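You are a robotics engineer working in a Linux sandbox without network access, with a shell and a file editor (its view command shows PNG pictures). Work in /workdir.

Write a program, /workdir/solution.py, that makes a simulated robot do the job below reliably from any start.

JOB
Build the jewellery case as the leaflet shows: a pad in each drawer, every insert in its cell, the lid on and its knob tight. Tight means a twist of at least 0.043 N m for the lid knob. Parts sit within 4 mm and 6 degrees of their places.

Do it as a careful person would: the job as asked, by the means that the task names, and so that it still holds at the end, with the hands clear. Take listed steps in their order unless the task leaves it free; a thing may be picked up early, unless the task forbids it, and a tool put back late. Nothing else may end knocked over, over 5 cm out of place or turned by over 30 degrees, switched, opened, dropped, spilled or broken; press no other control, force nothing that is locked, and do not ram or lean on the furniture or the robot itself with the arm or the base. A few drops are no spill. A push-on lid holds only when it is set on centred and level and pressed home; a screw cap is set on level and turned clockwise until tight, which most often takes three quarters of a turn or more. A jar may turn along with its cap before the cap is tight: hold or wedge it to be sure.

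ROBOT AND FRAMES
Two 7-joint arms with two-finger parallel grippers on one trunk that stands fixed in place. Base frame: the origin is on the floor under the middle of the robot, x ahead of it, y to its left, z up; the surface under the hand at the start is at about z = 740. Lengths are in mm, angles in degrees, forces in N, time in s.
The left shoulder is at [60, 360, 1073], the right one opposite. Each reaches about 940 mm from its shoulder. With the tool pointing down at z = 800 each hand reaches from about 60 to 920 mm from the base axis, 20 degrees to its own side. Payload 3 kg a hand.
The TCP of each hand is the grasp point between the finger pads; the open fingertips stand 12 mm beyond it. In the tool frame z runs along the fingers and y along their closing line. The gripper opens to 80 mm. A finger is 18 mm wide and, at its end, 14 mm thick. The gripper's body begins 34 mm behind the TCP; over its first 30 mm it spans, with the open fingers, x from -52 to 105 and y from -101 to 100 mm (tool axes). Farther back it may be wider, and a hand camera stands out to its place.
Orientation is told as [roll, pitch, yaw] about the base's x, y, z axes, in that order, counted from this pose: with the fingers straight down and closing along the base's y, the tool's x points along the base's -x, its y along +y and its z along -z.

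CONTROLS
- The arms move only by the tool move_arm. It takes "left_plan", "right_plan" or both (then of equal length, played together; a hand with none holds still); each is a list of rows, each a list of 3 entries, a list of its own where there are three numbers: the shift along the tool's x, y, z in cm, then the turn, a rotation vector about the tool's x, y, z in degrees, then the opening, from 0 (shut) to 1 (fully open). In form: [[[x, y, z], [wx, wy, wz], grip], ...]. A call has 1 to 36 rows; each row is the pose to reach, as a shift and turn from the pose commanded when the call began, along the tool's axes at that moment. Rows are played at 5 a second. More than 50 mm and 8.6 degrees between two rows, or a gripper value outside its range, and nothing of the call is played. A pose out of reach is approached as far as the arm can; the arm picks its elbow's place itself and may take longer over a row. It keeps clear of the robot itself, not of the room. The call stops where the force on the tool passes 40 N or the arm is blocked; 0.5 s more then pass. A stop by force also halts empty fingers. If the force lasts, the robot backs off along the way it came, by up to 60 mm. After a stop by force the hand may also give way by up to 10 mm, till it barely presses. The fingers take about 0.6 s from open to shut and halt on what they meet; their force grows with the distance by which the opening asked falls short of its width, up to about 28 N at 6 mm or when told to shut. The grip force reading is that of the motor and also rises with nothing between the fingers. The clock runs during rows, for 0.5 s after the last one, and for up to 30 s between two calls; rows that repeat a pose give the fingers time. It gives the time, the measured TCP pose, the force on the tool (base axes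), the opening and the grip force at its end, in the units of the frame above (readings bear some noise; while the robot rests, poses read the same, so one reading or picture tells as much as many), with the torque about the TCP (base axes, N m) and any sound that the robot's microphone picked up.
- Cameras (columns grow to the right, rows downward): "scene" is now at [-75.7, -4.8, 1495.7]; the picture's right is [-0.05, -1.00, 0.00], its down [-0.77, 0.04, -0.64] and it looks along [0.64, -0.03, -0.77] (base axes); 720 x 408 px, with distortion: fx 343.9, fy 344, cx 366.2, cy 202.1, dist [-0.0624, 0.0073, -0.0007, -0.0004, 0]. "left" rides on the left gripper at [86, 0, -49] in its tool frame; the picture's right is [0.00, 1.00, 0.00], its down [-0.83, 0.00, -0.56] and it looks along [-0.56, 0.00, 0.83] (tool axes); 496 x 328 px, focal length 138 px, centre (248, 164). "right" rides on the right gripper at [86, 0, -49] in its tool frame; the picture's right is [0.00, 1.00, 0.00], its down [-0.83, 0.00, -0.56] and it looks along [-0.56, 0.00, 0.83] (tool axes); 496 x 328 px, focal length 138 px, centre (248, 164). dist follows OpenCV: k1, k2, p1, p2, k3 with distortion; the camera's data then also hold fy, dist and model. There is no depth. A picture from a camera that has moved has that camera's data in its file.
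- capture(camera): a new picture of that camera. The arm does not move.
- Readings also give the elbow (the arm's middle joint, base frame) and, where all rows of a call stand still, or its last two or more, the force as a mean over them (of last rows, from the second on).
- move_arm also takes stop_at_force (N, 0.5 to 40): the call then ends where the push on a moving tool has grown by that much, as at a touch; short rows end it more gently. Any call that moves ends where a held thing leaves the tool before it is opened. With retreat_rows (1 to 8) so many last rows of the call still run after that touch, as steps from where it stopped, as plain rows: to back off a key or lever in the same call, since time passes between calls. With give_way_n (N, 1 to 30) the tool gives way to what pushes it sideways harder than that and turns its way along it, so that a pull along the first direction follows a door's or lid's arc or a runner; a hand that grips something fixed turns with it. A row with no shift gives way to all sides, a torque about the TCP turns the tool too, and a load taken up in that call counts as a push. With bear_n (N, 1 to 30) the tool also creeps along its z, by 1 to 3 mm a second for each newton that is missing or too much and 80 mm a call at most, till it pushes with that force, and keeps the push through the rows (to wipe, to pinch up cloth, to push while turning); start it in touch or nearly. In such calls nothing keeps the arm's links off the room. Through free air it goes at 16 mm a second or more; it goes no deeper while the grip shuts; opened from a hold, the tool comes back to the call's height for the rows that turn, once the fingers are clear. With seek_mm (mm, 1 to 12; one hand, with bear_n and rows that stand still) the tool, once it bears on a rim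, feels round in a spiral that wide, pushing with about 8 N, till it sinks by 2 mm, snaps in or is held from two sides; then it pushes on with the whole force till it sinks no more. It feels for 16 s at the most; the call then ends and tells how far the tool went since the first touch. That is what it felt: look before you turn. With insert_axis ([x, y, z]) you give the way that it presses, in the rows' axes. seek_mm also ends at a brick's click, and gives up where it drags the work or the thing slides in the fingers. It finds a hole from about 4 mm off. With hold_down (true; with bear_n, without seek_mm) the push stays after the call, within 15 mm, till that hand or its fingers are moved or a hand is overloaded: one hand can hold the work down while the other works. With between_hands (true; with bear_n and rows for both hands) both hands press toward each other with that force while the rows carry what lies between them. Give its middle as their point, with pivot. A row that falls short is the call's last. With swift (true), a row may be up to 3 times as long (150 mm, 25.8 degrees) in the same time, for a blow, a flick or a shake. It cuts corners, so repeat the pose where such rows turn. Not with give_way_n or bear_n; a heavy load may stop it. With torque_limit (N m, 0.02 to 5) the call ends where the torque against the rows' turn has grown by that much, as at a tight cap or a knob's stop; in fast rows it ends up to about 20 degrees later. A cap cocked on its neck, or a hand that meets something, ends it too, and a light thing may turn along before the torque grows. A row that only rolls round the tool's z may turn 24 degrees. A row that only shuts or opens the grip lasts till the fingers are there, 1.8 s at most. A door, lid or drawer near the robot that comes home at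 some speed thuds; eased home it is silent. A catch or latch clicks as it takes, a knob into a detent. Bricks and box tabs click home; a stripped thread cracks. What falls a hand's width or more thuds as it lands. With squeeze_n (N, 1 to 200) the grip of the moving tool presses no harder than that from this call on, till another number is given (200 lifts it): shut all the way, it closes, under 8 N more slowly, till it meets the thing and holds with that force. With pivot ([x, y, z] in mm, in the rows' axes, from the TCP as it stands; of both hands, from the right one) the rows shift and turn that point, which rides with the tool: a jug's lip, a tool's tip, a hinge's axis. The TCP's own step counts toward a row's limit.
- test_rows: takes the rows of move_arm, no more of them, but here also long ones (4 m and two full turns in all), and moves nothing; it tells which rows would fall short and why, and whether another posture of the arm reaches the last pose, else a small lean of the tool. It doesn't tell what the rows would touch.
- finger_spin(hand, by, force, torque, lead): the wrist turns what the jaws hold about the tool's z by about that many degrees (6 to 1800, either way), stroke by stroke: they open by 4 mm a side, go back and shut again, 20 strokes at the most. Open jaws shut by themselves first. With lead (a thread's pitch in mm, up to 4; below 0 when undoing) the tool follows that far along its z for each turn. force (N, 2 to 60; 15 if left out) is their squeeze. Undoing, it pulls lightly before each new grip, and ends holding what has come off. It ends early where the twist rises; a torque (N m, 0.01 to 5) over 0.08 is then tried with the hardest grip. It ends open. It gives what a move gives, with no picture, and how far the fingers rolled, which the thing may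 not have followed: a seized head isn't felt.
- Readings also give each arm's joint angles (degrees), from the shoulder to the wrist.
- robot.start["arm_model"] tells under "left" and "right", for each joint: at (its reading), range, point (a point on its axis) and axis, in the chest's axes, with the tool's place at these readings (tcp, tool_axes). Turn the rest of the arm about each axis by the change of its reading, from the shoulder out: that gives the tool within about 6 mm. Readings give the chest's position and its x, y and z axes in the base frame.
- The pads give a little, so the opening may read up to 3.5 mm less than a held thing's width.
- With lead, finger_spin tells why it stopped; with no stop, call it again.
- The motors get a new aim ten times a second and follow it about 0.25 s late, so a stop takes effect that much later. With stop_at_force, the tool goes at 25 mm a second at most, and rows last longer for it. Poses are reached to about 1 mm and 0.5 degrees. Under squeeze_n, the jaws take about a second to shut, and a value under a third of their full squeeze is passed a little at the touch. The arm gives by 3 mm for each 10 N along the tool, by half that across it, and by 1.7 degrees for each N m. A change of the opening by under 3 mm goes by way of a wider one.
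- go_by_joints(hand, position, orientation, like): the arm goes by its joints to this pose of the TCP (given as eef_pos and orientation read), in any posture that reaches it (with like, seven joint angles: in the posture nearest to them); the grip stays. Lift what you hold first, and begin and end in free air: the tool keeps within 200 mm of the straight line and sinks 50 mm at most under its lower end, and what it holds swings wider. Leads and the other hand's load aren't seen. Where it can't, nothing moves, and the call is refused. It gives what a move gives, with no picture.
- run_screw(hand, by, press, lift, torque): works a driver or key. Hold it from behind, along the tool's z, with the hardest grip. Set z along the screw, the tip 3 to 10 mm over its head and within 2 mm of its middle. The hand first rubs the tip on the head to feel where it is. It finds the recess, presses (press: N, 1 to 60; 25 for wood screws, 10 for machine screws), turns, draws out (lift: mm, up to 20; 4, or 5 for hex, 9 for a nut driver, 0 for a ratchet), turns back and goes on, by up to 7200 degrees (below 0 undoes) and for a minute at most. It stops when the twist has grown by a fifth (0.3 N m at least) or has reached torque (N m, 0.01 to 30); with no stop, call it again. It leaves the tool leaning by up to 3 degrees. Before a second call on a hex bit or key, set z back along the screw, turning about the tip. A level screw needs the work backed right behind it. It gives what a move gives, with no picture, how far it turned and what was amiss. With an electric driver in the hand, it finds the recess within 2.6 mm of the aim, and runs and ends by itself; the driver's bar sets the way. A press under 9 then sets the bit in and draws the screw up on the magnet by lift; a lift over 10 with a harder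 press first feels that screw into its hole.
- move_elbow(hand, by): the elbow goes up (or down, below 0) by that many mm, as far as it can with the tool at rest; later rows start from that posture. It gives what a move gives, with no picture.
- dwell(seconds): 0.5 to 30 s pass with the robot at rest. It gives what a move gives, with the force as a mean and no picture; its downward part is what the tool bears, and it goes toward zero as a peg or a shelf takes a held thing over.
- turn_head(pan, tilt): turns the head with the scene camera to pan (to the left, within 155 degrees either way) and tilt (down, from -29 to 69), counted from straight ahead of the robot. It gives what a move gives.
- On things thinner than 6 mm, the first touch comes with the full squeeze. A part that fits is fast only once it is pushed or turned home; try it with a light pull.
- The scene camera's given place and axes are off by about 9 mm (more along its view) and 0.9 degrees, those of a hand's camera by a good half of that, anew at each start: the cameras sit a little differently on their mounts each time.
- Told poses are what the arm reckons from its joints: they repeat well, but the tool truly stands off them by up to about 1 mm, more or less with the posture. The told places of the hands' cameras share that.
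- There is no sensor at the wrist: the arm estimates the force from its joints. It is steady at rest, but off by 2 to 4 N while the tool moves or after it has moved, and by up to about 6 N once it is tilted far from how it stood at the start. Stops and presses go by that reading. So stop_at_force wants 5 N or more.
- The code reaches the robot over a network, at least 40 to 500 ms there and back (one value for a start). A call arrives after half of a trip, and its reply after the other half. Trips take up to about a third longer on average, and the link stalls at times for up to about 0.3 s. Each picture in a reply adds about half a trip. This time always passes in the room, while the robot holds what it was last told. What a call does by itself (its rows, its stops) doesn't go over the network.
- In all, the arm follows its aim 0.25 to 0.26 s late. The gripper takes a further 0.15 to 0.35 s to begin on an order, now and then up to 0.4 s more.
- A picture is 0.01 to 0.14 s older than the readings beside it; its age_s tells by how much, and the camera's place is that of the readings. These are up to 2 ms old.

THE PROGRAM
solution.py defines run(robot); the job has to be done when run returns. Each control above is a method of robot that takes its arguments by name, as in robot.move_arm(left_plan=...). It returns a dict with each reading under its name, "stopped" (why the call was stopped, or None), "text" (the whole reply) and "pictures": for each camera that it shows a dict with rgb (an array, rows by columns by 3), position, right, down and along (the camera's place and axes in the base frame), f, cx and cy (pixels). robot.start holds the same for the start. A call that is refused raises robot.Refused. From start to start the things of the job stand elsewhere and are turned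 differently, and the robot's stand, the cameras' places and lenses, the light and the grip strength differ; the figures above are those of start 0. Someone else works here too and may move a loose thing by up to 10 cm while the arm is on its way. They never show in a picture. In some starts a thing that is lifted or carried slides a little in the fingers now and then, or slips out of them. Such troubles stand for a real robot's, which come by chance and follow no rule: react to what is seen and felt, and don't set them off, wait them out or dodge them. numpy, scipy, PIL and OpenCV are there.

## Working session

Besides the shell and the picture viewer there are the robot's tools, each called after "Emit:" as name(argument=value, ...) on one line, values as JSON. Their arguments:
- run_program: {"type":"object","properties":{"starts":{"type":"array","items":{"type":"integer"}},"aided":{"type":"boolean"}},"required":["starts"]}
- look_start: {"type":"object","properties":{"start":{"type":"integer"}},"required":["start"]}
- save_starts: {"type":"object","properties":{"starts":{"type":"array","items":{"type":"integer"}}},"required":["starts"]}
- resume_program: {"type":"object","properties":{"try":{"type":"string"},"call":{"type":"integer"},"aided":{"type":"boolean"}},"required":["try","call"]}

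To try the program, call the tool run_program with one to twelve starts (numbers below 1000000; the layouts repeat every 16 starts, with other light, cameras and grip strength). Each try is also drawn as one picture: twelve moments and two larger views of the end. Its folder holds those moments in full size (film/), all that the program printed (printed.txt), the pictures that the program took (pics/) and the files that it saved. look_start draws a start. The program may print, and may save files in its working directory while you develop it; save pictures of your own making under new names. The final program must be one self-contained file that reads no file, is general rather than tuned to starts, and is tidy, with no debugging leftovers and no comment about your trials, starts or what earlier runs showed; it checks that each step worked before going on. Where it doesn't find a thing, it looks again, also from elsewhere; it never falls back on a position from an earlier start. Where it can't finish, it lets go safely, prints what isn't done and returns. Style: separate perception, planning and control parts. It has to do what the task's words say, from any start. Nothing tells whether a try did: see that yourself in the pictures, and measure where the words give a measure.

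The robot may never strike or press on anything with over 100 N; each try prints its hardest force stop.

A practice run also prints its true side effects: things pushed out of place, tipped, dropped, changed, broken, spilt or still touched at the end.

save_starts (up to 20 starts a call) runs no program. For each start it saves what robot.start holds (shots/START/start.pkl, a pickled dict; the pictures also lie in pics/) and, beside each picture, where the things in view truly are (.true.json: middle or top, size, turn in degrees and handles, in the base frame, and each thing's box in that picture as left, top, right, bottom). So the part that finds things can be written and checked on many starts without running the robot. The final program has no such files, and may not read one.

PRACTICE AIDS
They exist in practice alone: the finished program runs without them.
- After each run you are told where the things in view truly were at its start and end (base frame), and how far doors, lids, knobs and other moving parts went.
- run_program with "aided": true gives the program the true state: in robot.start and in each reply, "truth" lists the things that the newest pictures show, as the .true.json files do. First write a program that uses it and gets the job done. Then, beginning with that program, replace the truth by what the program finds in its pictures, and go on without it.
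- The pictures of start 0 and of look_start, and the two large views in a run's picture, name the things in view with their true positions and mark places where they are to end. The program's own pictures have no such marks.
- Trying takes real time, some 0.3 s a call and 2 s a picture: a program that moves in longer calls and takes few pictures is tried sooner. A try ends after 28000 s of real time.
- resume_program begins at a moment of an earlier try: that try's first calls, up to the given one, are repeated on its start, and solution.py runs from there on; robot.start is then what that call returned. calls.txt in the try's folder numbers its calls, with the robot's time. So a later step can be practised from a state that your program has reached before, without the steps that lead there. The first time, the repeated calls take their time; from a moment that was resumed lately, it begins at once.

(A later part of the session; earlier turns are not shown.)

```bash
cd /workdir && wc -l src/*.py && cat src/70_job.py
```

```text
   146 src/10_geometry.py
   140 src/20_models.py
   270 src/30_vision.py
   261 src/35_find.py
   291 src/36_fallen.py
   136 src/38_bench.py
    72 src/40_reach.py
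   640 src/42_plan.py
   168 src/50_arm.py
   285 src/60_build.py
   376 src/70_job.py
  2785 total


TIGHT = 0.07      # N m; the job asks for 0.043


class Builder(Handler):
    """Does the steps of the leaflet."""

    def __init__(self, robot):
        super().__init__(robot)
        self.case, self.places, self.site, self.sited = None, [], None, False
        self.refusal = robot.Refused
        self.pressed = set()      # fallen parts that have been pressed on where they lay

    # ------------------------------------------------------------------------------------ fitting

    def inspect(self, plan, place):
        """Looks at the place from above. False if it, or the part, is no longer where the plan has it."""
        arm, host, before, seat = plan.arm, place.host, place.host.pose, plan.thing.seat
        tool = host.pose @ place.way(plan.grasp, plan.goal)[0] @ plan.grasp.pose
        view = self.look_down(arm, tool, host.position[2] + place.rim, 60, (120, 90, 60, 30) if place.shape is DRAWER else BACKS.get(host.shape))
        return self.locate(arm, host, view) and close(before, host.pose, 10, 8) and close(seat, plan.thing.seat, 10, 8)

    def line_up(self, plan, place):
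        """Holds the part just over its place, corrected by a look at both from close by. False if the place has moved."""
        arm, thing, host = plan.arm, plan.thing, place.host

        def entry():
            return host.pose @ place.way(plan.grasp, plan.goal)[0] @ inverse(thing.seat)

        self.travel(arm, raised(entry(), 5), rest=3)
        view = arm.look()
        if place.shape in (PAD, LID):
            self.bench.measure_held(thing, view)
        if not self.bench.measure(host, view, (1, 1, 0.03, 0, 0, 0.5), (4, 2.5, 1.5)):
            if not self.inspect(plan, place):
                return False
            self.travel(arm, raised(entry(), 5))
        return arm.arrive(entry(), 10 * UP, apply(thing.seat, thing.shape.vertices))

    def lower_in(self, plan, place):
        """Lowers the part into its place, feeling round if it meets the rim. True if it got in."""
        arm, thing, host = plan.arm, plan.thing, place.host
        inside = host.pose @ place.way(plan.grasp, plan.goal)[-1]
        allowed = SLIDE.get(place.shape, 2)

        def short():
            return thing.position[2] - inside[2, 3]

        arm.feel(-(short() + (0 if place.shape in DROPPED_IN else 3)) * UP, 7, 2.5)
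        if short() > allowed and place.shape is not ROLL:
            arm.seek()
        note("short", short())
        return short() <= allowed

    def press_down(self, arm, place, thing):
        """Presses on a part with the shut fingertips, also off its middle if it is wedged. True if it is as low as it belongs."""
        top = thing.position + place.host.pose[:3, :3] @ (0, 2 * place.off_wall, thing.shape.height - 2 * (thing.shape is PILLOW))
        touch = self.planner.pressing_pose(arm, thing, top)
        arm.go(at_height(arm.aim, place.headroom + TIP))
        if touch is None:
            return True
        arm.go(at_height(touch, place.headroom + TIP), grip=0, rest=4)
        for force, aside in ((7, 0), (12, 0), (12, 2.5), (12, -5)):
            if aside:
                arm.go(make_pose(aside * place.host.pose[:3, 1] + 6 * UP) @ arm.aim, rest=1)
            arm.feel_to(at_height(arm.pose, touch[2, 3] - 3), force, 2.5)
            excess = arm.pose[2, 3] - touch[2, 3]
            if excess < 1.6 or force > 7 and not 2.6 < excess < 10:
                break
        note("excess", thing, excess)
        arm.go(at_height(arm.aim, place.headroom + TIP))
        if excess > 2.6:
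            thing.ride(None)
            self.bench.lost = thing
        return excess <= 2.6

    def nudge(self, plan, place):
        """Pushes the first ring roll against the front wall with the shut fingertips, to leave room for the others."""
        arm, back, slack = plan.arm, place.host.pose[:3, 1], 8.5
        beside, height = make_pose((ROLL.size[1] / 2 + 9 + slack) * back) @ plan.grasp.on(plan.thing), place.rim - TRAY_FLOOR + 6
        arm.go(raised(beside, height), rest=1)
        if arm.feel(-height * UP, 7, 5) < 3:
            arm.feel(-(slack + 0.6) * back, 7, 3)
            arm.go(make_pose(3 * back) @ arm.aim)
        arm.go(raised(arm.aim, height))

    def tighten(self, plan):
        """Brings the open fingers down round the knob on its stud and turns it. True if the twist rose and stays up."""
        arm, knob = plan.arm, plan.thing
        arm.feel_to(at_height(arm.pose, plan.grasp.on(knob)[2, 3] - 0.3))
        centre, knob.seat = arm.pose[:3, 3], raised(plan.goal, -THREAD_LENGTH)
        for _ in range(8):
            tight = arm.spin(360, TIGHT)
            arm.go(make_pose(centre, arm.aim[:3, :3]), rest=2)
            if tight and arm.spin(90, TIGHT):
                return True
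        self.bench.lost = knob
        return False

    def secure(self, plan, place):
        """Finishes with a part that lies in its place. True if it is as it belongs."""
        tight = place.shape is not KNOB or self.tighten(plan)
        down = self.press_down(plan.arm, place, plan.thing)
        if down and place.off_wall > 0:
            self.nudge(plan, place)
        if down and place.shape is LID:
            self.bench.close_case(plan.thing)
        return tight and down

    def fit_insert(self, plan, place):
        """Puts the held part in its place from above. True if that worked."""
        if not (self.line_up(plan, place) and self.lower_in(plan, place)):
            return False
        if place.shape is LID:
            plan.arm.press(15)
        plan.arm.let_go(place.host, plan.goal)
        return self.secure(plan, place)

    def start_drawer(self, plan, place):
        """Slides the drawer into its bay as far as the hand can go."""
        arm, drawer, case = plan.arm, plan.thing, place.host
        way = [case.pose @ pose @ inverse(drawer.seat) for pose in place.way(plan.grasp, plan.goal)]
        arm.go(raised(arm.aim, BAY_FLOOR + 1.4))
        arm.arrive(way[0], -8 * case.pose[:3, 1], apply(drawer.seat, DRAWER.vertices))
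        rows = [between(a, b, k / count) for a, b, count in zip(way, way[1:], (4, 2, 5, 5)) for k in range(1, count + 1)]
        arm.play([arm.aim @ inverse(way[0]) @ row for row in rows], stop_at_force=10)
        self.leave_drawer(arm, place)

    def leave_drawer(self, arm, place):
        note("drawer in", (inverse(place.host.pose) @ arm.load.pose)[:3, 3], arm.force, arm.reply["stopped"])
        place.begun = arm.load
        arm.let_go(place.host, place.drawn(place.stands_out(arm.load.pose)))
        arm.go(raised(arm.aim, 22))

    def drawer_out(self, arm, place):
        """Looks by how much a drawer stands out of the bay; infinite if there is none in it."""
        case = place.host
        front = case.pose @ tool_pose((place.seat[0, 3], -CASE_SIZE[1] / 2, 0), 90)
        view = self.look_down(arm, front, TABLE_Z + CASE_SIZE[2], 60, (30, 0))
        if not self.locate(arm, case, view):
            raise Setback("the case has moved")
        return drawer_overhang(view, lambda out: case.pose @ place.drawn(out))

    def slide_drawer(self, arm, drawer, place):
        """Takes a drawer by its front, levels it and slides it on till the hand comes to the case."""
        goal = DRAWER_FRONT_GRASP.on(drawer)
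        self.travel(arm, raised(goal, 18), DRAWER_FRONT_GRASP.opening, rest=1)
        if arm.feel_to(goal) > 2.5 or not arm.take(drawer, DRAWER_FRONT_GRASP):
            arm.go(raised(arm.aim, 22))
            return
        outs = np.linspace(place.stands_out(drawer.pose), 31, 12)
        rows = [place.host.pose @ shift(0, -out, 1) @ place.seat @ inverse(drawer.seat) for out in outs]
        arm.play(rows[:1] + rows, stop_at_force=10)
        self.leave_drawer(arm, place)

    def push_drawer(self, arm, drawer, distance):
        """Pushes on the drawer's front, over its knob, with the shut fingertips."""
        touch = drawer.pose @ tool_pose((0, -DRAWER_SIZE[1] / 2 - 10.6, 22.5 + TIP), 90, -8)
        inward = drawer.pose[:3, 1]
        ready = make_pose(-10 * inward) @ touch
        self.travel(arm, raised(ready, 15), 0, rest=2)
        arm.feel_to(ready)
        short = arm.feel((10 + distance + 2) * inward, 10, 5)
        drawer.pose = make_pose((distance + 2 - short) * inward) @ drawer.pose
        arm.go(make_pose(-12 * inward) @ arm.aim)

    def shut_drawer(self, place):
        """Brings a drawer home that has been started into its bay."""
        drawer = place.begun
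        arm = min(self.arms, key=lambda arm: arm.reach.cost(DRAWER_FRONT_GRASP.on(drawer)) + 2 * arm.parked)
        for tolerance in (1.6, 1.6, 1.6, 2.1, 2.6, 3.1):
            out = self.drawer_out(arm, place)
            note("out", out)
            if out < tolerance:
                drawer.seat, place.part, place.begun = place.seat, drawer, None
                return
            if out > DRAWER_SIZE[1] - 12:
                drawer.ride(None)
                self.bench.lost, place.begun = drawer, None
                return
            drawer.seat = place.drawn(out)
            if out > 45:
                self.slide_drawer(arm, drawer, place)
            else:
                self.push_drawer(arm, drawer, out)
        raise Stuck("a drawer jams in its bay")

    # ------------------------------------------------------------------------------------- the job

    def open_places(self):
        return [place for place in self.places if place.part is None]

    def needs_lane(self):
        return any(place.shape is DRAWER for place in self.open_places())

    def reserved(self):
        """The room that must stay free round the case."""
        site = self.case.pose if self.site is None else self.site
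        return [Thing(CASE_ROOM, site)] + [Thing(LANE, site)] * self.needs_lane()

    def make_way(self, thing):
        """One step toward having a thing at a free spot, best at one from which it can be taken to its place later."""
        case, planner, reserved = self.case, self.planner, self.reserved()
        place = next(place for place in self.open_places() if place.shape is thing.shape)

        def onward(in_one_go):
            start, case.pose = case.pose, case.pose if self.site is None else self.site
            cost = sum(planner.serving_cost(own) for own in self.open_places() if own.host is thing and own.shape is PAD)
            cost += cost_of(planner.direct(thing, place)) if in_one_go else 0
            case.pose = start
            return cost

        plan = (planner.move_aside(thing, reserved, lambda: onward(True)) or planner.move_aside(thing, reserved, lambda: onward(False))
                or planner.shove_free(thing))
        note("aside", thing, plan and (plan.cost, plan.arm.name, plan.goal[:2, 3]))
        if plan is None:
            self.make_room(thing)
        else:
            self.carry_out(plan)

    def make_room(self, thing):
        """Gets a neighbour away from a thing that the hand can't get at."""
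        plan = self.planner.room_for(thing, self.reserved(), self.open_places())
        note("room", thing, plan and (plan.thing, plan.cost, plan.arm.name, plan.goal[:2, 3]))
        if plan is not None:
            self.carry_out(plan)
        elif self.bench.blocked:
            self.bench.blocked.clear()
        else:
            raise Stuck(f"the {thing.shape.name} can't be taken hold of")

    def set_up_case(self):
        """One step toward having the case at a site where it can be filled."""
        case, planner = self.case, self.planner
        if self.site is None:
            self.site = planner.site(case, self.open_places(), self.needs_lane())
        if self.site is None:
            raise Stuck("there is no room for the case")
        for thing in planner.in_the_way(case, self.site):
            return self.make_way(thing)
        site, self.site = self.site, None
        self.sited = close(site, case.pose, 5, 4)
        if not self.sited:
            plan = planner.put_down(planner.picks(case, MOVING_GRASPS[CASE]), site, Space(self.bench, [case]))
            self.sited = plan is not None and self.carry_out(plan)

    def fill(self, place):
        """One step toward having a part in the place."""
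        if place.shape is PAD and self.planner.serving_cost(place) == np.inf:
            self.make_way(place.host)
            return
        if place.host.shape is CASE and not self.planner.stands_well(self.case, place):
            self.sited = False
            return
        spare = [thing for thing in self.bench.all(place.shape) if thing.host is None or thing.host.shape is RACK]
        spare = [thing for thing in spare if place.is_ready_for(thing)] or spare
        in_lane = self.planner.in_lane(self.case, self.case.pose) if place.shape is DRAWER else []
        spare = [thing for thing in spare if thing in in_lane] or spare
        plan = cheapest(self.planner.direct(thing, place) for thing in spare)
        note("fill", place.name, plan and (plan.cost, plan.arm.name, plan.thing.position))
        blockers = [thing for thing in in_lane if plan is None or thing is not plan.thing]
        if plan is None and place.shape in DIVIDERS and any(self.planner.picks(thing, FITTING_GRASPS[thing.shape]) for thing in spare):
            self.sited = False
        elif blockers or plan is None:
            self.make_way(min(blockers or spare, key=place.is_ready_for))
        elif not place.is_ready_for(plan.thing):
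            self.carry_out(plan)
        elif self.inspect(plan, place) and self.pick(plan):
            if place.shape is DRAWER:
                self.start_drawer(plan, place)
            elif self.fit_insert(plan, place):
                place.part = plan.thing

    def recover(self):
        """Finds the lost thing. Unless it stands on the table or lies where it belongs, takes one step toward that."""
        bench, thing = self.bench, self.bench.lost
        self.find_lost()
        places = [place for place in self.open_places() if place.shape is thing.shape]
        seats = [(place, place.seat_of(thing)) for place in places if place.seat_of(thing) is not None]
        racked = [(rack, seat) for rack in bench.all(RACK) for shape, seat in RACK_SEATS
                  if shape is thing.shape and tilt_of(thing.pose) < 12 and mismatch(shape, rack.pose @ seat, thing.pose) < 8]
        bench.lost = None
        if seats and thing not in self.pressed:
            place, thing.seat = seats[0]
            thing.host = place.host
            self.settle(place, thing)
        elif racked:
            thing.ride(racked[0][0])
        elif not stands_on_table(thing):
            bench.lost = thing
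            self.pressed.discard(thing)
            self.right(thing, places)

    def right(self, thing, places):
        """One step toward having a fallen thing upright on the table or, if it is a flat divider, in its place."""
        passing = self.planner.hand_over(thing, places[0]) if lies_flat(thing) else None
        way = None if passing else self.planner.turn_over(thing, self.reserved())
        if way is not None:
            self.turn_over(*way)
        elif passing is None:
            self.make_room(thing)
        elif self.hand_over(*passing):
            self.bench.lost = None
            if self.fit_insert(passing[1], places[0]):
                places[0].part = thing

    def settle(self, place, thing):
        """Goes on with a part that has fallen into its place."""
        if thing.shape is DRAWER:
            place.begun = thing
            return
        plan = self.planner.service(place)
        if plan is None:
            raise Stuck(f"{place.name} is out of reach")
        self.pressed.add(thing)
        thing.seat = plan.goal
        self.travel(plan.arm, at_height(plan.grasp.on(thing), place.headroom + TIP), plan.grasp.opening * (thing.shape is KNOB), rest=2)
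        if self.secure(plan._replace(thing=thing), place):
            place.part = thing

    def step(self, place):
        for arm in self.arms:
            if arm.load is not None:
                return self.set_down(arm, self.reserved())
        if self.obstacle is not None:
            return self.find_obstacle()
        if self.bench.lost is not None:
            return self.recover()
        if place.begun is not None:
            return self.shut_drawer(place)
        return self.fill(place) if self.sited else self.set_up_case()

    def build(self):
        if self.case is None:
            self.survey()
            self.case = self.bench.all(CASE)[0]
            self.places = leaflet_places(self.case, self.bench.all(DRAWER))
            checkpoint(self)
        while self.open_places():
            place = self.open_places()[0]
            for _ in range(30):
                try:
                    self.step(place)
                except (Setback, self.refusal) as why:
                    note("SETBACK", why)
                checkpoint(self)
                if place.part is not None:
                    break
            else:
                raise Stuck(f"{place.name} doesn't go in")

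    def withdraw(self):
        """Lays down whatever is still held, and takes the hands clear."""
        for arm in self.arms:
            with contextlib.suppress(Setback, Stuck, self.refusal):
                if arm.load is not None:
                    self.set_down(arm, [])
            with contextlib.suppress(Setback, self.refusal):
                if arm.load is not None:
                    arm.feel_to(at_height(arm.pose, TABLE_Z))
                    arm.let_go(None, arm.load.pose)
        for arm in self.arms:
            with contextlib.suppress(Setback, Stuck, self.refusal):
                self.park(arm)


def run(robot):
    builder = Builder(robot)
    try:
        builder.build()
        print("The jewellery case is built.")
    except Exception as why:
        undone = [place.name for place in builder.open_places()] or ["everything"]
        print(f"Stopped: {why}. Not done: {', '.join(undone)}.")
    builder.withdraw()
```

View /workdir/runs/037_start138/film.png

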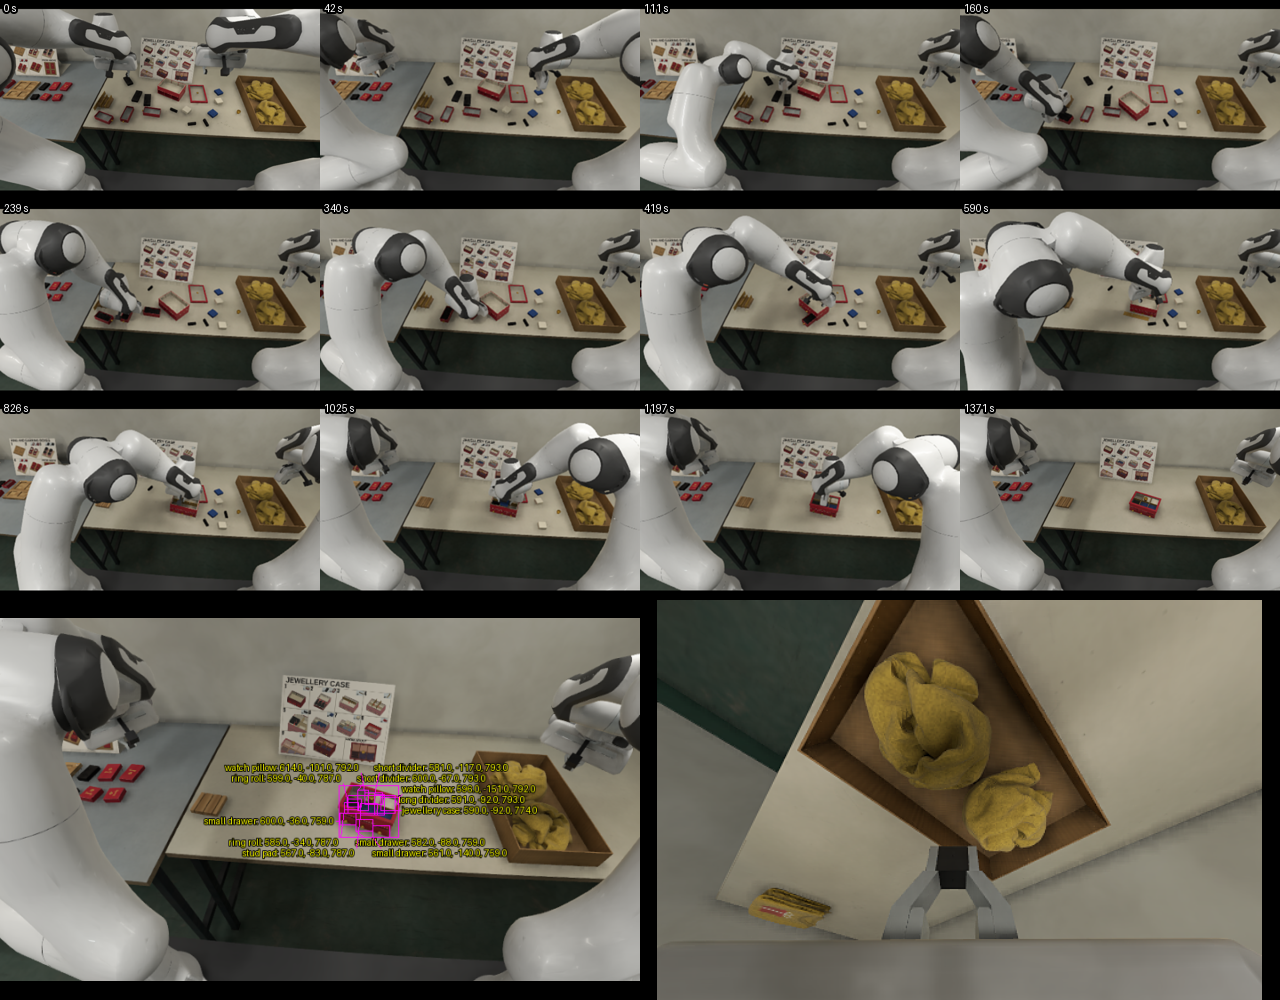

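```bash
cd /workdir && cat src/60_build.py src/50_arm.py
```

```text
SURVEY = [(600, 200, 960, 70, -10), (620, 130, 1020, 0, 15), (620, 400, 1020, 0, 15), (600, 250, 960, -90, 0), (600, 230, 960, -180, 10)]
SURVEY_OFFSETS = [(0, 0, 0), (-40, 50, 0), (-20, -30, 40)]
PARKING = (600, 620, 990)
BACKS = {PILLOW: (80, 50, 25, 0), DRAWER: (30, 0)}


class Handler:
    """Moves the arms over the table, looks for things and shifts them."""

    def __init__(self, robot):
        self.bench = Bench()
        self.arms = [Arm(robot, name, self.bench) for name in ("left", "right")]
        self.planner = Planner(self.bench, self.arms)
        self.knocks, self.obstacle = 0, None

    # ------------------------------------------------------------------------------------- moving

    def move(self, arm, goal, grip=None, rest=0):
        """Takes the tool to the goal over everything on the table."""
        for _ in range(2):
            if arm.load is not None:
                reached = arm.play(self.planner.carriage(arm, goal) + [goal] * rest)
            else:
                reached = arm.go(*(self.planner.flight(arm, goal) if self.bench.ground else [goal]), grip=grip, rest=rest)
            if reached:
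                return arm.true_up()
            note("travel failed", gap(goal, arm.pose), arm.joints, _told(arm.reply))
            if "force" in (arm.reply["stopped"] or ""):
                self.knocks += 1
                if self.knocks > 3:
                    raise Stuck(f"the {arm.name} arm runs into something that isn't seen")
                break
            if "out of reach" in arm.reply["text"]:
                arm.go(raised(arm.aim, max(0.0, TABLE_Z + 220 - arm.aim[2, 3])))
                arm.unwind(*(arm.reach.easy_pose(arm.aim, spot) for spot in ((600, 150, 990), (600, 360, 1050), PARKING)))
        arm.reach.missed.append(goal)
        raise Setback(f"the {arm.name} arm didn't get there")

    def park(self, arm):
        """Takes an arm out of the other one's way, and its elbow up."""
        if not arm.parked:
            self.move(arm, arm.reach.easy_pose(arm.aim, PARKING))
            arm.parked = True
            if arm.wound_up:
                note("wound", arm.joints)
                arm.unwind(arm.aim)

    def travel(self, arm, goal, grip=None, rest=0):
        for other in self.arms:
            if other is not arm:
                self.park(other)
        arm.parked = False
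        self.move(arm, goal, grip, rest)

    # ------------------------------------------------------------------------------------ looking

    def overview(self, offset):
        """Views of the whole table by both hands, from the usual places shifted by the offset."""
        views = []
        for arm, (*spot, yaw, pitch) in itertools.product(self.arms, SURVEY):
            self.travel(arm, tool_pose(np.add(spot, offset) * (1, arm.reach.side, 1), arm.reach.side * yaw, pitch), FULL_OPENING, rest=3)
            views.append(arm.look())
        return views

    def survey(self):
        """Finds all the parts, and which way the case faces. While some are missing, it looks again from elsewhere."""
        for arm in self.arms:
            self.park(arm)
        for offset in SURVEY_OFFSETS:
            views = self.overview(offset)
            missing = self.bench.take_stock(views)
            if not missing:
                break
        else:
            raise Stuck("these can't be found: " + ", ".join(shape.name for shape in missing))
        case = self.bench.all(CASE)[0]
        for side in (1, -1):
            if not face_case(case, views):
                views += self.side_view(case, side)
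        face_case(case, views)

    def side_view(self, case, side):
        """A slanting view of one of the case's long sides, if an arm can get one."""
        space, points = Space(self.bench), hand_points(FULL_OPENING)
        for distance, yaw, arm in itertools.product((90, 50), (0, 45, -45), self.arms):
            tool = case.pose @ tool_pose((0, side * (55 + distance), 130), yaw - side * 90)
            if arm.reach.cost(tool) < np.inf and space.clearance(apply(tool, points)) > 15:
                self.travel(arm, tool, rest=3)
                return [arm.look()]
        return []

    def look_down(self, arm, tool, top, grip=None, backs=None):
        if arm.wound_up and arm.load is None:
            self.park(arm)
        self.travel(arm, self.planner.lookout(arm, tool, top, backs or (50, 25, 0)), grip, rest=3)
        return arm.look()

    def locate(self, arm, thing, view):
        """Measures a thing on the table anew. If it isn't there, it searches round about and returns False."""
        if self.bench.measure_standing(thing, view):
            self.bench.keep_track(view, thing)
            return True
        views, vantages = [view], self.planner.vantages(arm, thing.position, 250, TABLE_Z + 130)
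        while not self.bench.search(thing, views):
            if not vantages:
                self.bench.lost = thing
                raise Setback(f"the {thing.shape.name} no longer stands where it did")
            self.travel(arm, vantages.pop(0), rest=3)
            views.append(arm.look())
        return False

    def look_round(self, spot, height, top):
        """Views of a spot from several sides, by the arm that can get most of them."""
        arm, poses = max(((arm, self.planner.vantages(arm, spot, height, top)) for arm in self.arms),
                         key=lambda pair: len(pair[1]) - pair[0].parked / 2)
        views = []
        for pose in poses:
            self.travel(arm, pose, 60, rest=3)
            views.append(arm.look())
        return views

    def find_obstacle(self):
        """Looks round the spot where something was in the way, for things that have been moved there."""
        spot, self.obstacle = self.obstacle, None
        for view in self.look_round(spot, 250, TABLE_Z + 130):
            self.bench.keep_track(view, self.bench.lost)

    def find_lost(self):
        """Finds the lost thing, however it lies: first from high up, in wider and wider circles, then from close by."""
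        bench, thing = self.bench, self.bench.lost
        thing.ride(None)
        last = np.r_[thing.centre[:2], TABLE_Z]
        for arm in self.arms:
            if not arm.parked:
                arm.go(raised(arm.aim, np.clip(TABLE_Z + 170 - arm.aim[2, 3], 0, 60)))
        for spot in [last] + [last + apply(turn(z=angle), (reach, 0, 0)) for reach in (200, 420) for angle in range(0, 360, 60)]:
            views = self.look_round(spot, 250, TABLE_Z + 130) if bench.ground.room_at(spot) > 0 or spot is last else []
            if views and bench.search_fallen(thing, views, spot, 160):
                top = apply(thing.pose, thing.shape.vertices)[:, 2].max()
                views = self.look_round(thing.centre, 90 + thing.shape.radius, top) + views
                if bench.search_fallen(thing, views[:5], thing.centre, 30):
                    return
        raise Stuck(f"the {thing.shape.name} is nowhere to be seen")

    # ----------------------------------------------------------------------------------- handling

    def pick(self, plan):
        """Picks the thing up. False if it turns out to stand otherwise than planned for."""
        arm, thing, grasp = plan.arm, plan.thing, plan.grasp
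        expected, top = thing.pose, thing.position[2] + thing.shape.height
        view = self.look_down(arm, grasp.on(thing), top, max(grasp.opening, 40), BACKS.get(thing.shape))
        if thing.host is not None:
            self.bench.measure(thing.host, view, ON_TABLE)
            self.bench.measure(thing, view, (2, 1, 0, 0.5, 0, 1))
        elif not self.locate(arm, thing, view):
            self.bench.doubt(thing)
            return False
        if not close(expected, thing.pose, 6, 8) or thing.shape is PILLOW and self.bench.lengthwise[thing] < 1.2:
            return False
        goal = grasp.on(thing)
        above = raised(goal, thing.shape.height - grasp.tips + 6)
        self.bench.misses[thing, grasp] += 1
        self.travel(arm, above, grasp.opening, rest=1)
        if arm.feel_to(goal) < 2.5 and arm.take(thing, grasp):
            self.bench.misses.clear()
            self.bench.doubts[thing] = 0
            return True
        note("pick failed")
        arm.go(above)
        self.bench.doubt(thing)
        return False

    def stand(self, plan, rest=None):
        """Stands the held thing on the table, or sets it on the edge from which it tips to rest.

        A thing with a rest may be held otherwise than is thought; if it touches early it is let go all the same.
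        One that touches early at two spots running has slid down in the fingers, and nothing is in its way."""
        arm, thing, goal = plan.arm, plan.thing, plan.goal @ inverse(plan.thing.seat)
        self.travel(arm, raised(goal, 12 if rest is None else 25), rest=1)
        short = arm.feel_to(raised(goal, -0.3), 7, 3)
        early = short > 9
        if short > 5 and self.obstacle is not None:
            self.obstacle = None
            self.bench.blocked.pop()
        elif early:
            self.bench.blocked.append(Thing(thing.shape, plan.goal))
        if early and rest is None:
            self.obstacle = plan.goal[:3, 3]
            arm.go(raised(arm.aim, 12))
            raise Setback(f"something is in the {thing.shape.name}'s way")
        clear = self.overhang(arm.aim, thing)
        arm.let_go(None, plan.goal if rest is None else rest, 9)
        arm.go(make_pose((clear + 12) * way_up(arm.aim)) @ arm.aim)
        if early or thing.shape in DIVIDERS or not stands_on_table(thing):
            self.bench.lost = thing

    @staticmethod
    def overhang(tool, thing):
        """How far the tool has to come up for its fingertips to clear a thing."""
        tips = apply(tool, [(x, 0, TIP) for x in (-9, 9)]) @ way_up(tool)
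        return (apply(thing.pose, thing.shape.vertices) @ way_up(tool)).max() - tips.min()

    def carry_out(self, plan):
        """Moves a thing from one spot on the table to another. True if it was stood there."""
        if plan.grasp in SHOVES[plan.thing.shape]:
            self.shove(plan)
            return False
        picked = self.pick(plan)
        if picked:
            self.stand(plan)
        return picked

    def set_down(self, arm, reserved):
        """Lays the held thing on a free spot near by."""
        thing = arm.load
        way = self.planner.set_down(Plan(0, arm, thing, arm.grasp, None), self.planner.resting_spots(thing, reserved))
        if way is None:
            raise Stuck(f"there is no room to set the {thing.shape.name} down")
        self.stand(*way)

    def pick_fallen(self, plan):
        """Picks up a thing that doesn't stand on the table. False if the fingers don't find it."""
        arm, thing, grasp = plan.arm, plan.thing, plan.grasp
        goal = grasp.on(thing)
        up, clear, to_table = way_up(goal), self.overhang(goal, thing) + 8, 4 * lies_flat(thing)
        above = make_pose(clear * up) @ goal
        self.travel(arm, make_pose(8 * up) @ above, grasp.opening)
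        arm.arrive(above, 8 * up, PAD_POINTS, 2)
        short = arm.feel(((goal - arm.pose)[:3, 3] @ up - to_table) * up, 7, 3) - to_table
        if short < 3 and arm.take(thing, grasp):
            arm.go(make_pose(12 * up) @ arm.aim, step=6)
            return True
        note("pick failed", short)
        arm.go(above)
        return False

    def turn_over(self, plan, rest):
        """Lays a fallen thing on a free spot, upright or a quarter turn nearer to it."""
        note("turn over", plan.thing, plan.arm.name, plan.grasp.spot, "lean", 180 - tilt_of(plan.grasp.on(plan.thing)), 180 - tilt_of(plan.goal @ plan.grasp.pose), "tilt", tilt_of(plan.thing.pose), tilt_of(plan.goal), tilt_of(rest), rest[:2, 3])
        if self.pick_fallen(plan):
            self.stand(plan, rest)

    def hand_over(self, give, take):
        """Passes a flat divider from the hand that pinches it to the one that holds it upright. False if it isn't passed."""
        giver, taker, divider = give.arm, take.arm, give.thing

        def drawn_back(arm, tool):
            return shift(y=130 * arm.reach.side) @ tool @ shift(z=-50)

        if not self.pick_fallen(give):
            return False
        self.travel(giver, give.goal @ inverse(divider.seat), rest=3)
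        taker.parked = False
        self.move(taker, drawn_back(taker, take.grasp.on(divider)), 24)
        taker.go(take.grasp.on(divider) @ shift(z=-30), step=20, rest=3)
        giver.play([giver.aim])
        self.bench.measure(divider, taker.look(), (4, 1.5, 0.5, 0.5, 0.5, 4), about=make_pose(give.grasp.pose[:3, 3]))
        goal = take.grasp.on(divider)
        taker.arrive(goal @ shift(z=-22), -8 * goal[:3, 2], PAD_POINTS, 3)
        passed = taker.feel_to(goal) < 3 and taker.take(divider, take.grasp)
        if passed:
            giver.load = None
            giver.set_grip(give.grasp.opening)
        leaver = giver if passed else taker
        leaver.go(leaver.aim @ shift(z=-25), drawn_back(leaver, leaver.aim), step=20)
        return passed

    def shove(self, plan):
        """Pushes a thing over the table with the fingertips."""
        arm, thing = plan.arm, plan.thing
        start, drop = thing.pose, thing.shape.height - plan.grasp.tips + 8
        note("shove", thing, start[:2, 3], plan.goal[:2, 3])
        self.locate(arm, thing, self.look_down(arm, plan.grasp.on(thing), TABLE_Z + thing.shape.height, 60))
        if not close(start, thing.pose, 6, 8):
            return
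        self.travel(arm, raised(plan.grasp.on(thing), drop), plan.grasp.width, rest=2)
        if arm.feel_to(plan.grasp.on(thing)) < 2.5:
            move = plan.goal[:3, 3] - start[:3, 3]
            made = 1 - (arm.feel(move, 10, 5) + 5) / np.linalg.norm(move)
            thing.pose = make_pose(max(made, 0) * move) @ thing.pose
            arm.go(make_pose(-4 * move / np.linalg.norm(move)) @ arm.aim)
        arm.go(raised(arm.aim, drop))
        self.locate(arm, thing, self.look_down(arm, plan.grasp.on(thing), TABLE_Z + thing.shape.height, 60))

# ========================================================================================= control


class Setback(Exception):
    """A step didn't work, and the job goes on from how things are."""


class Stuck(Exception):
    """The job can't go on."""


class Arm:
    """One arm with its gripper and its camera."""

    def __init__(self, robot, name, bench):
        self.robot, self.name, self.bench = robot, name, bench
        self.reach = Reach(robot.start, name)
        self.tool = Thing(hand_shape(FULL_OPENING), np.eye(4))
        self.read(robot.start)
        self.aim, self.grip = self.pose, min(self.opening, FULL_OPENING)
        self.camera = Camera(robot.start["pictures"][name], self.pose)
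        self.load, self.grasp, self.held_opening, self.parked = None, None, 0.0, False

    def read(self, reply):
        angles = Rotation.from_euler("xyz", reply[self.name + "_orientation"], degrees=True)
        self.pose = self.tool.pose = make_pose(reply[self.name + "_eef_pos"], angles.as_matrix()) @ TOOL_DOWN
        self.opening, self.joints = reply[self.name + "_opening"], reply[self.name + "_joint angles"]
        self.reply = reply

    def send(self, poses, **options):
        """One call with a row for each pose. True if the last one was reached without a stop."""
        steps = [to_vector(inverse(self.aim) @ pose) for pose in poses]
        rows = [[(step[:3] / 10).tolist(), step[3:].tolist(), self.grip / FULL_OPENING] for step in steps]
        self.read(self.robot.move_arm(**{self.name + "_plan": rows}, **options))
        distance, angle = gap(poses[-1], self.pose)
        reached = not self.reply["stopped"] and distance < 6 and angle < 3
        self.aim = poses[-1] if reached and "bear_n" not in options else self.pose
        return reached

    def play(self, poses, grip=None, **options):
        """Plays rows through the poses. True if the last one was reached without a stop."""
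        self.grip = self.grip if grip is None else float(np.clip(grip, 0, FULL_OPENING))
        reached = True
        while poses and reached:
            count = next((k + 1 for k, pose in enumerate(poses[:36]) if gap(self.aim, pose)[1] > 130), 36)
            reached, poses = self.send(poses[:count], **options), poses[count:]
        if self.load is not None:
            self.check_load()
        return reached

    def true_up(self):
        """Forgets the drift between the aim and the tool that builds up on a long way."""
        self.aim = make_pose(self.pose[:3, 3], self.aim[:3, :3])

    def check_load(self):
        if "left the tool" in (self.reply["stopped"] or ""):
            self.send([self.aim] * 8)
        if self.opening < max(self.held_opening / 2, self.held_opening - 12):
            note("DROPPED", self.load, self.load.position, self.opening)
            self.bench.lost, self.load = self.load, None
            self.bench.lost.ride(None)
            raise Setback(f"the {self.bench.lost.shape.name} slipped out of the fingers")

    @property
    def wound_up(self):
        """Whether the elbow has swung far round from the top."""
        return abs(self.joints[2]) > 60 and abs(self.joints[1]) > 10

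    def unwind(self, *goals):
        """Goes by the joints, with the elbow at the top, to the first of the goals that it can. The tool swings on the way."""
        for goal in goals:
            angles = Rotation.from_matrix((goal @ TOOL_DOWN)[:3, :3]).as_euler("xyz", degrees=True)
            with contextlib.suppress(self.robot.Refused):
                self.read(self.robot.go_by_joints(hand=self.name, position=goal[:3, 3].tolist(), orientation=angles.tolist(),
                                                  like=self.reach.posture(goal)))
                break
        else:
            note("refused")
            self.read(self.robot.move_elbow(hand=self.name, by=200))
        self.aim = self.pose
        note("unwound", self.name, self.joints)

    def go(self, *goals, grip=None, step=45.0, rest=0, **options):
        """Straight legs through the goals, with so many still rows at the end."""
        poses = [self.aim]
        for goal in goals:
            poses += self.reach.leg(poses[-1], goal, step)
        return self.play(poses[1:] + [poses[-1]] * rest, grip, **options)

    def arrive(self, goal, run_up, points, tries=5):
        """Comes to the goal by way of the run-up, and again with a corrected aim while the joints'
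        friction leaves the points (in the tool frame) off to the side."""
        aim, direction = goal, run_up / np.linalg.norm(run_up)
        for _ in range(tries):
            if not self.go(make_pose(run_up) @ aim, aim, step=10, rest=3):
                return False
            error = apply(self.pose, points) - apply(goal, points)
            note("arrive", np.abs(error).max(axis=0))
            if np.abs(error - np.outer(error @ direction, direction)).max() < 0.35:
                break
            aim = aim @ between(np.eye(4), inverse(self.pose) @ goal, 0.8)
        return True

    def feel(self, move, force=7.0, step=3.0):
        """Shifts the tool, stopping at a touch. Returns by how much it fell short."""
        start, length = self.aim, np.linalg.norm(move)
        before, count = self.pose[:3, 3], int(np.ceil(length / step))
        self.play([make_pose(move * k / count) @ start for k in range(1, count + 1)], stop_at_force=force)
        note("feel", move, self.pose[:3, 3] - before, self.force, bool(self.reply["stopped"]))
        return length - (self.pose[:3, 3] - before) @ move / length

    def feel_to(self, goal, force=8.0, step=5.0):
        """The same, to the position of a pose."""
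        return self.feel((goal - self.pose)[:3, 3], force, step)

    def press(self, force):
        """Pushes straight down till the push has grown by that force, and eases off again."""
        start = self.pose
        self.feel(-0.4 * force * UP, force, 1.5)
        self.go(start)

    def seek(self):
        """Bears lightly on a rim and feels round for the way in."""
        down = self.aim[:3, :3].T @ -UP
        self.play([self.aim] * 8, bear_n=8, insert_axis=down.tolist(), seek_mm=2.5)
        note("seek", self.pose[:3, 3], self.force, _told(self.reply))
        if not self.reply["stopped"]:
            self.go(raised(self.aim, 3))
            self.aim = self.pose

    def spin(self, degrees, torque):
        """Turns what is between the fingers clockwise and lets go of it. True if the twist rose to the torque."""
        self.read(self.robot.finger_spin(hand=self.name, by=degrees, force=15, torque=torque, lead=THREAD_PITCH))
        self.aim, self.grip = self.pose, self.opening
        note("spin", self.pose[:3, 3], self.reply["stopped"], _told(self.reply))
        return "twist" in self.reply["text"]

    def set_grip(self, opening, squeeze=200):
        """Opens or shuts the fingers; again if a stop has halted them."""
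        for _ in range(3):
            self.play([self.aim], opening, squeeze_n=squeeze)
            if not self.reply["stopped"]:
                break

    def take(self, thing, grasp):
        """Shuts the fingers on a thing. False, with the fingers open again, if they don't find its width."""
        self.set_grip(0, PINCH if thing.shape in DIVIDERS and grasp.width > 10 else SQUEEZE.get(thing.shape, 200))
        if thing.shape is PILLOW:
            self.play([self.aim] * 6)
        note("grip", thing, self.opening, grasp.width, self.reply[self.name + "_gripper_force"])
        least = grasp.width / 2 if thing.shape is PILLOW else max(grasp.width - 4, 0.4)
        if not least < self.opening < grasp.width + 2:
            self.set_grip(max(grasp.opening, self.opening + 5))
            return False
        offset = to_vector(inverse(grasp.on(thing)) @ self.pose) * (1, 0, 1, 0, 1, 0)
        thing.host, thing.seat = self.tool, inverse(grasp.pose @ from_vector(offset))
        self.load, self.grasp, self.held_opening = thing, grasp, self.opening
        return True

    def let_go(self, host, seat, play=7.0):
        """Opens the fingers by so much and leaves the load at its seat in the host, or on the table."""
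        self.load.host, self.load.seat, self.load = host, seat, None
        self.set_grip(self.grasp.width + play)

    def look(self):
        picture = self.robot.capture(camera=self.name)["pictures"][self.name]
        return View(picture, self.camera, self.pose, self.opening, self.bench)
```

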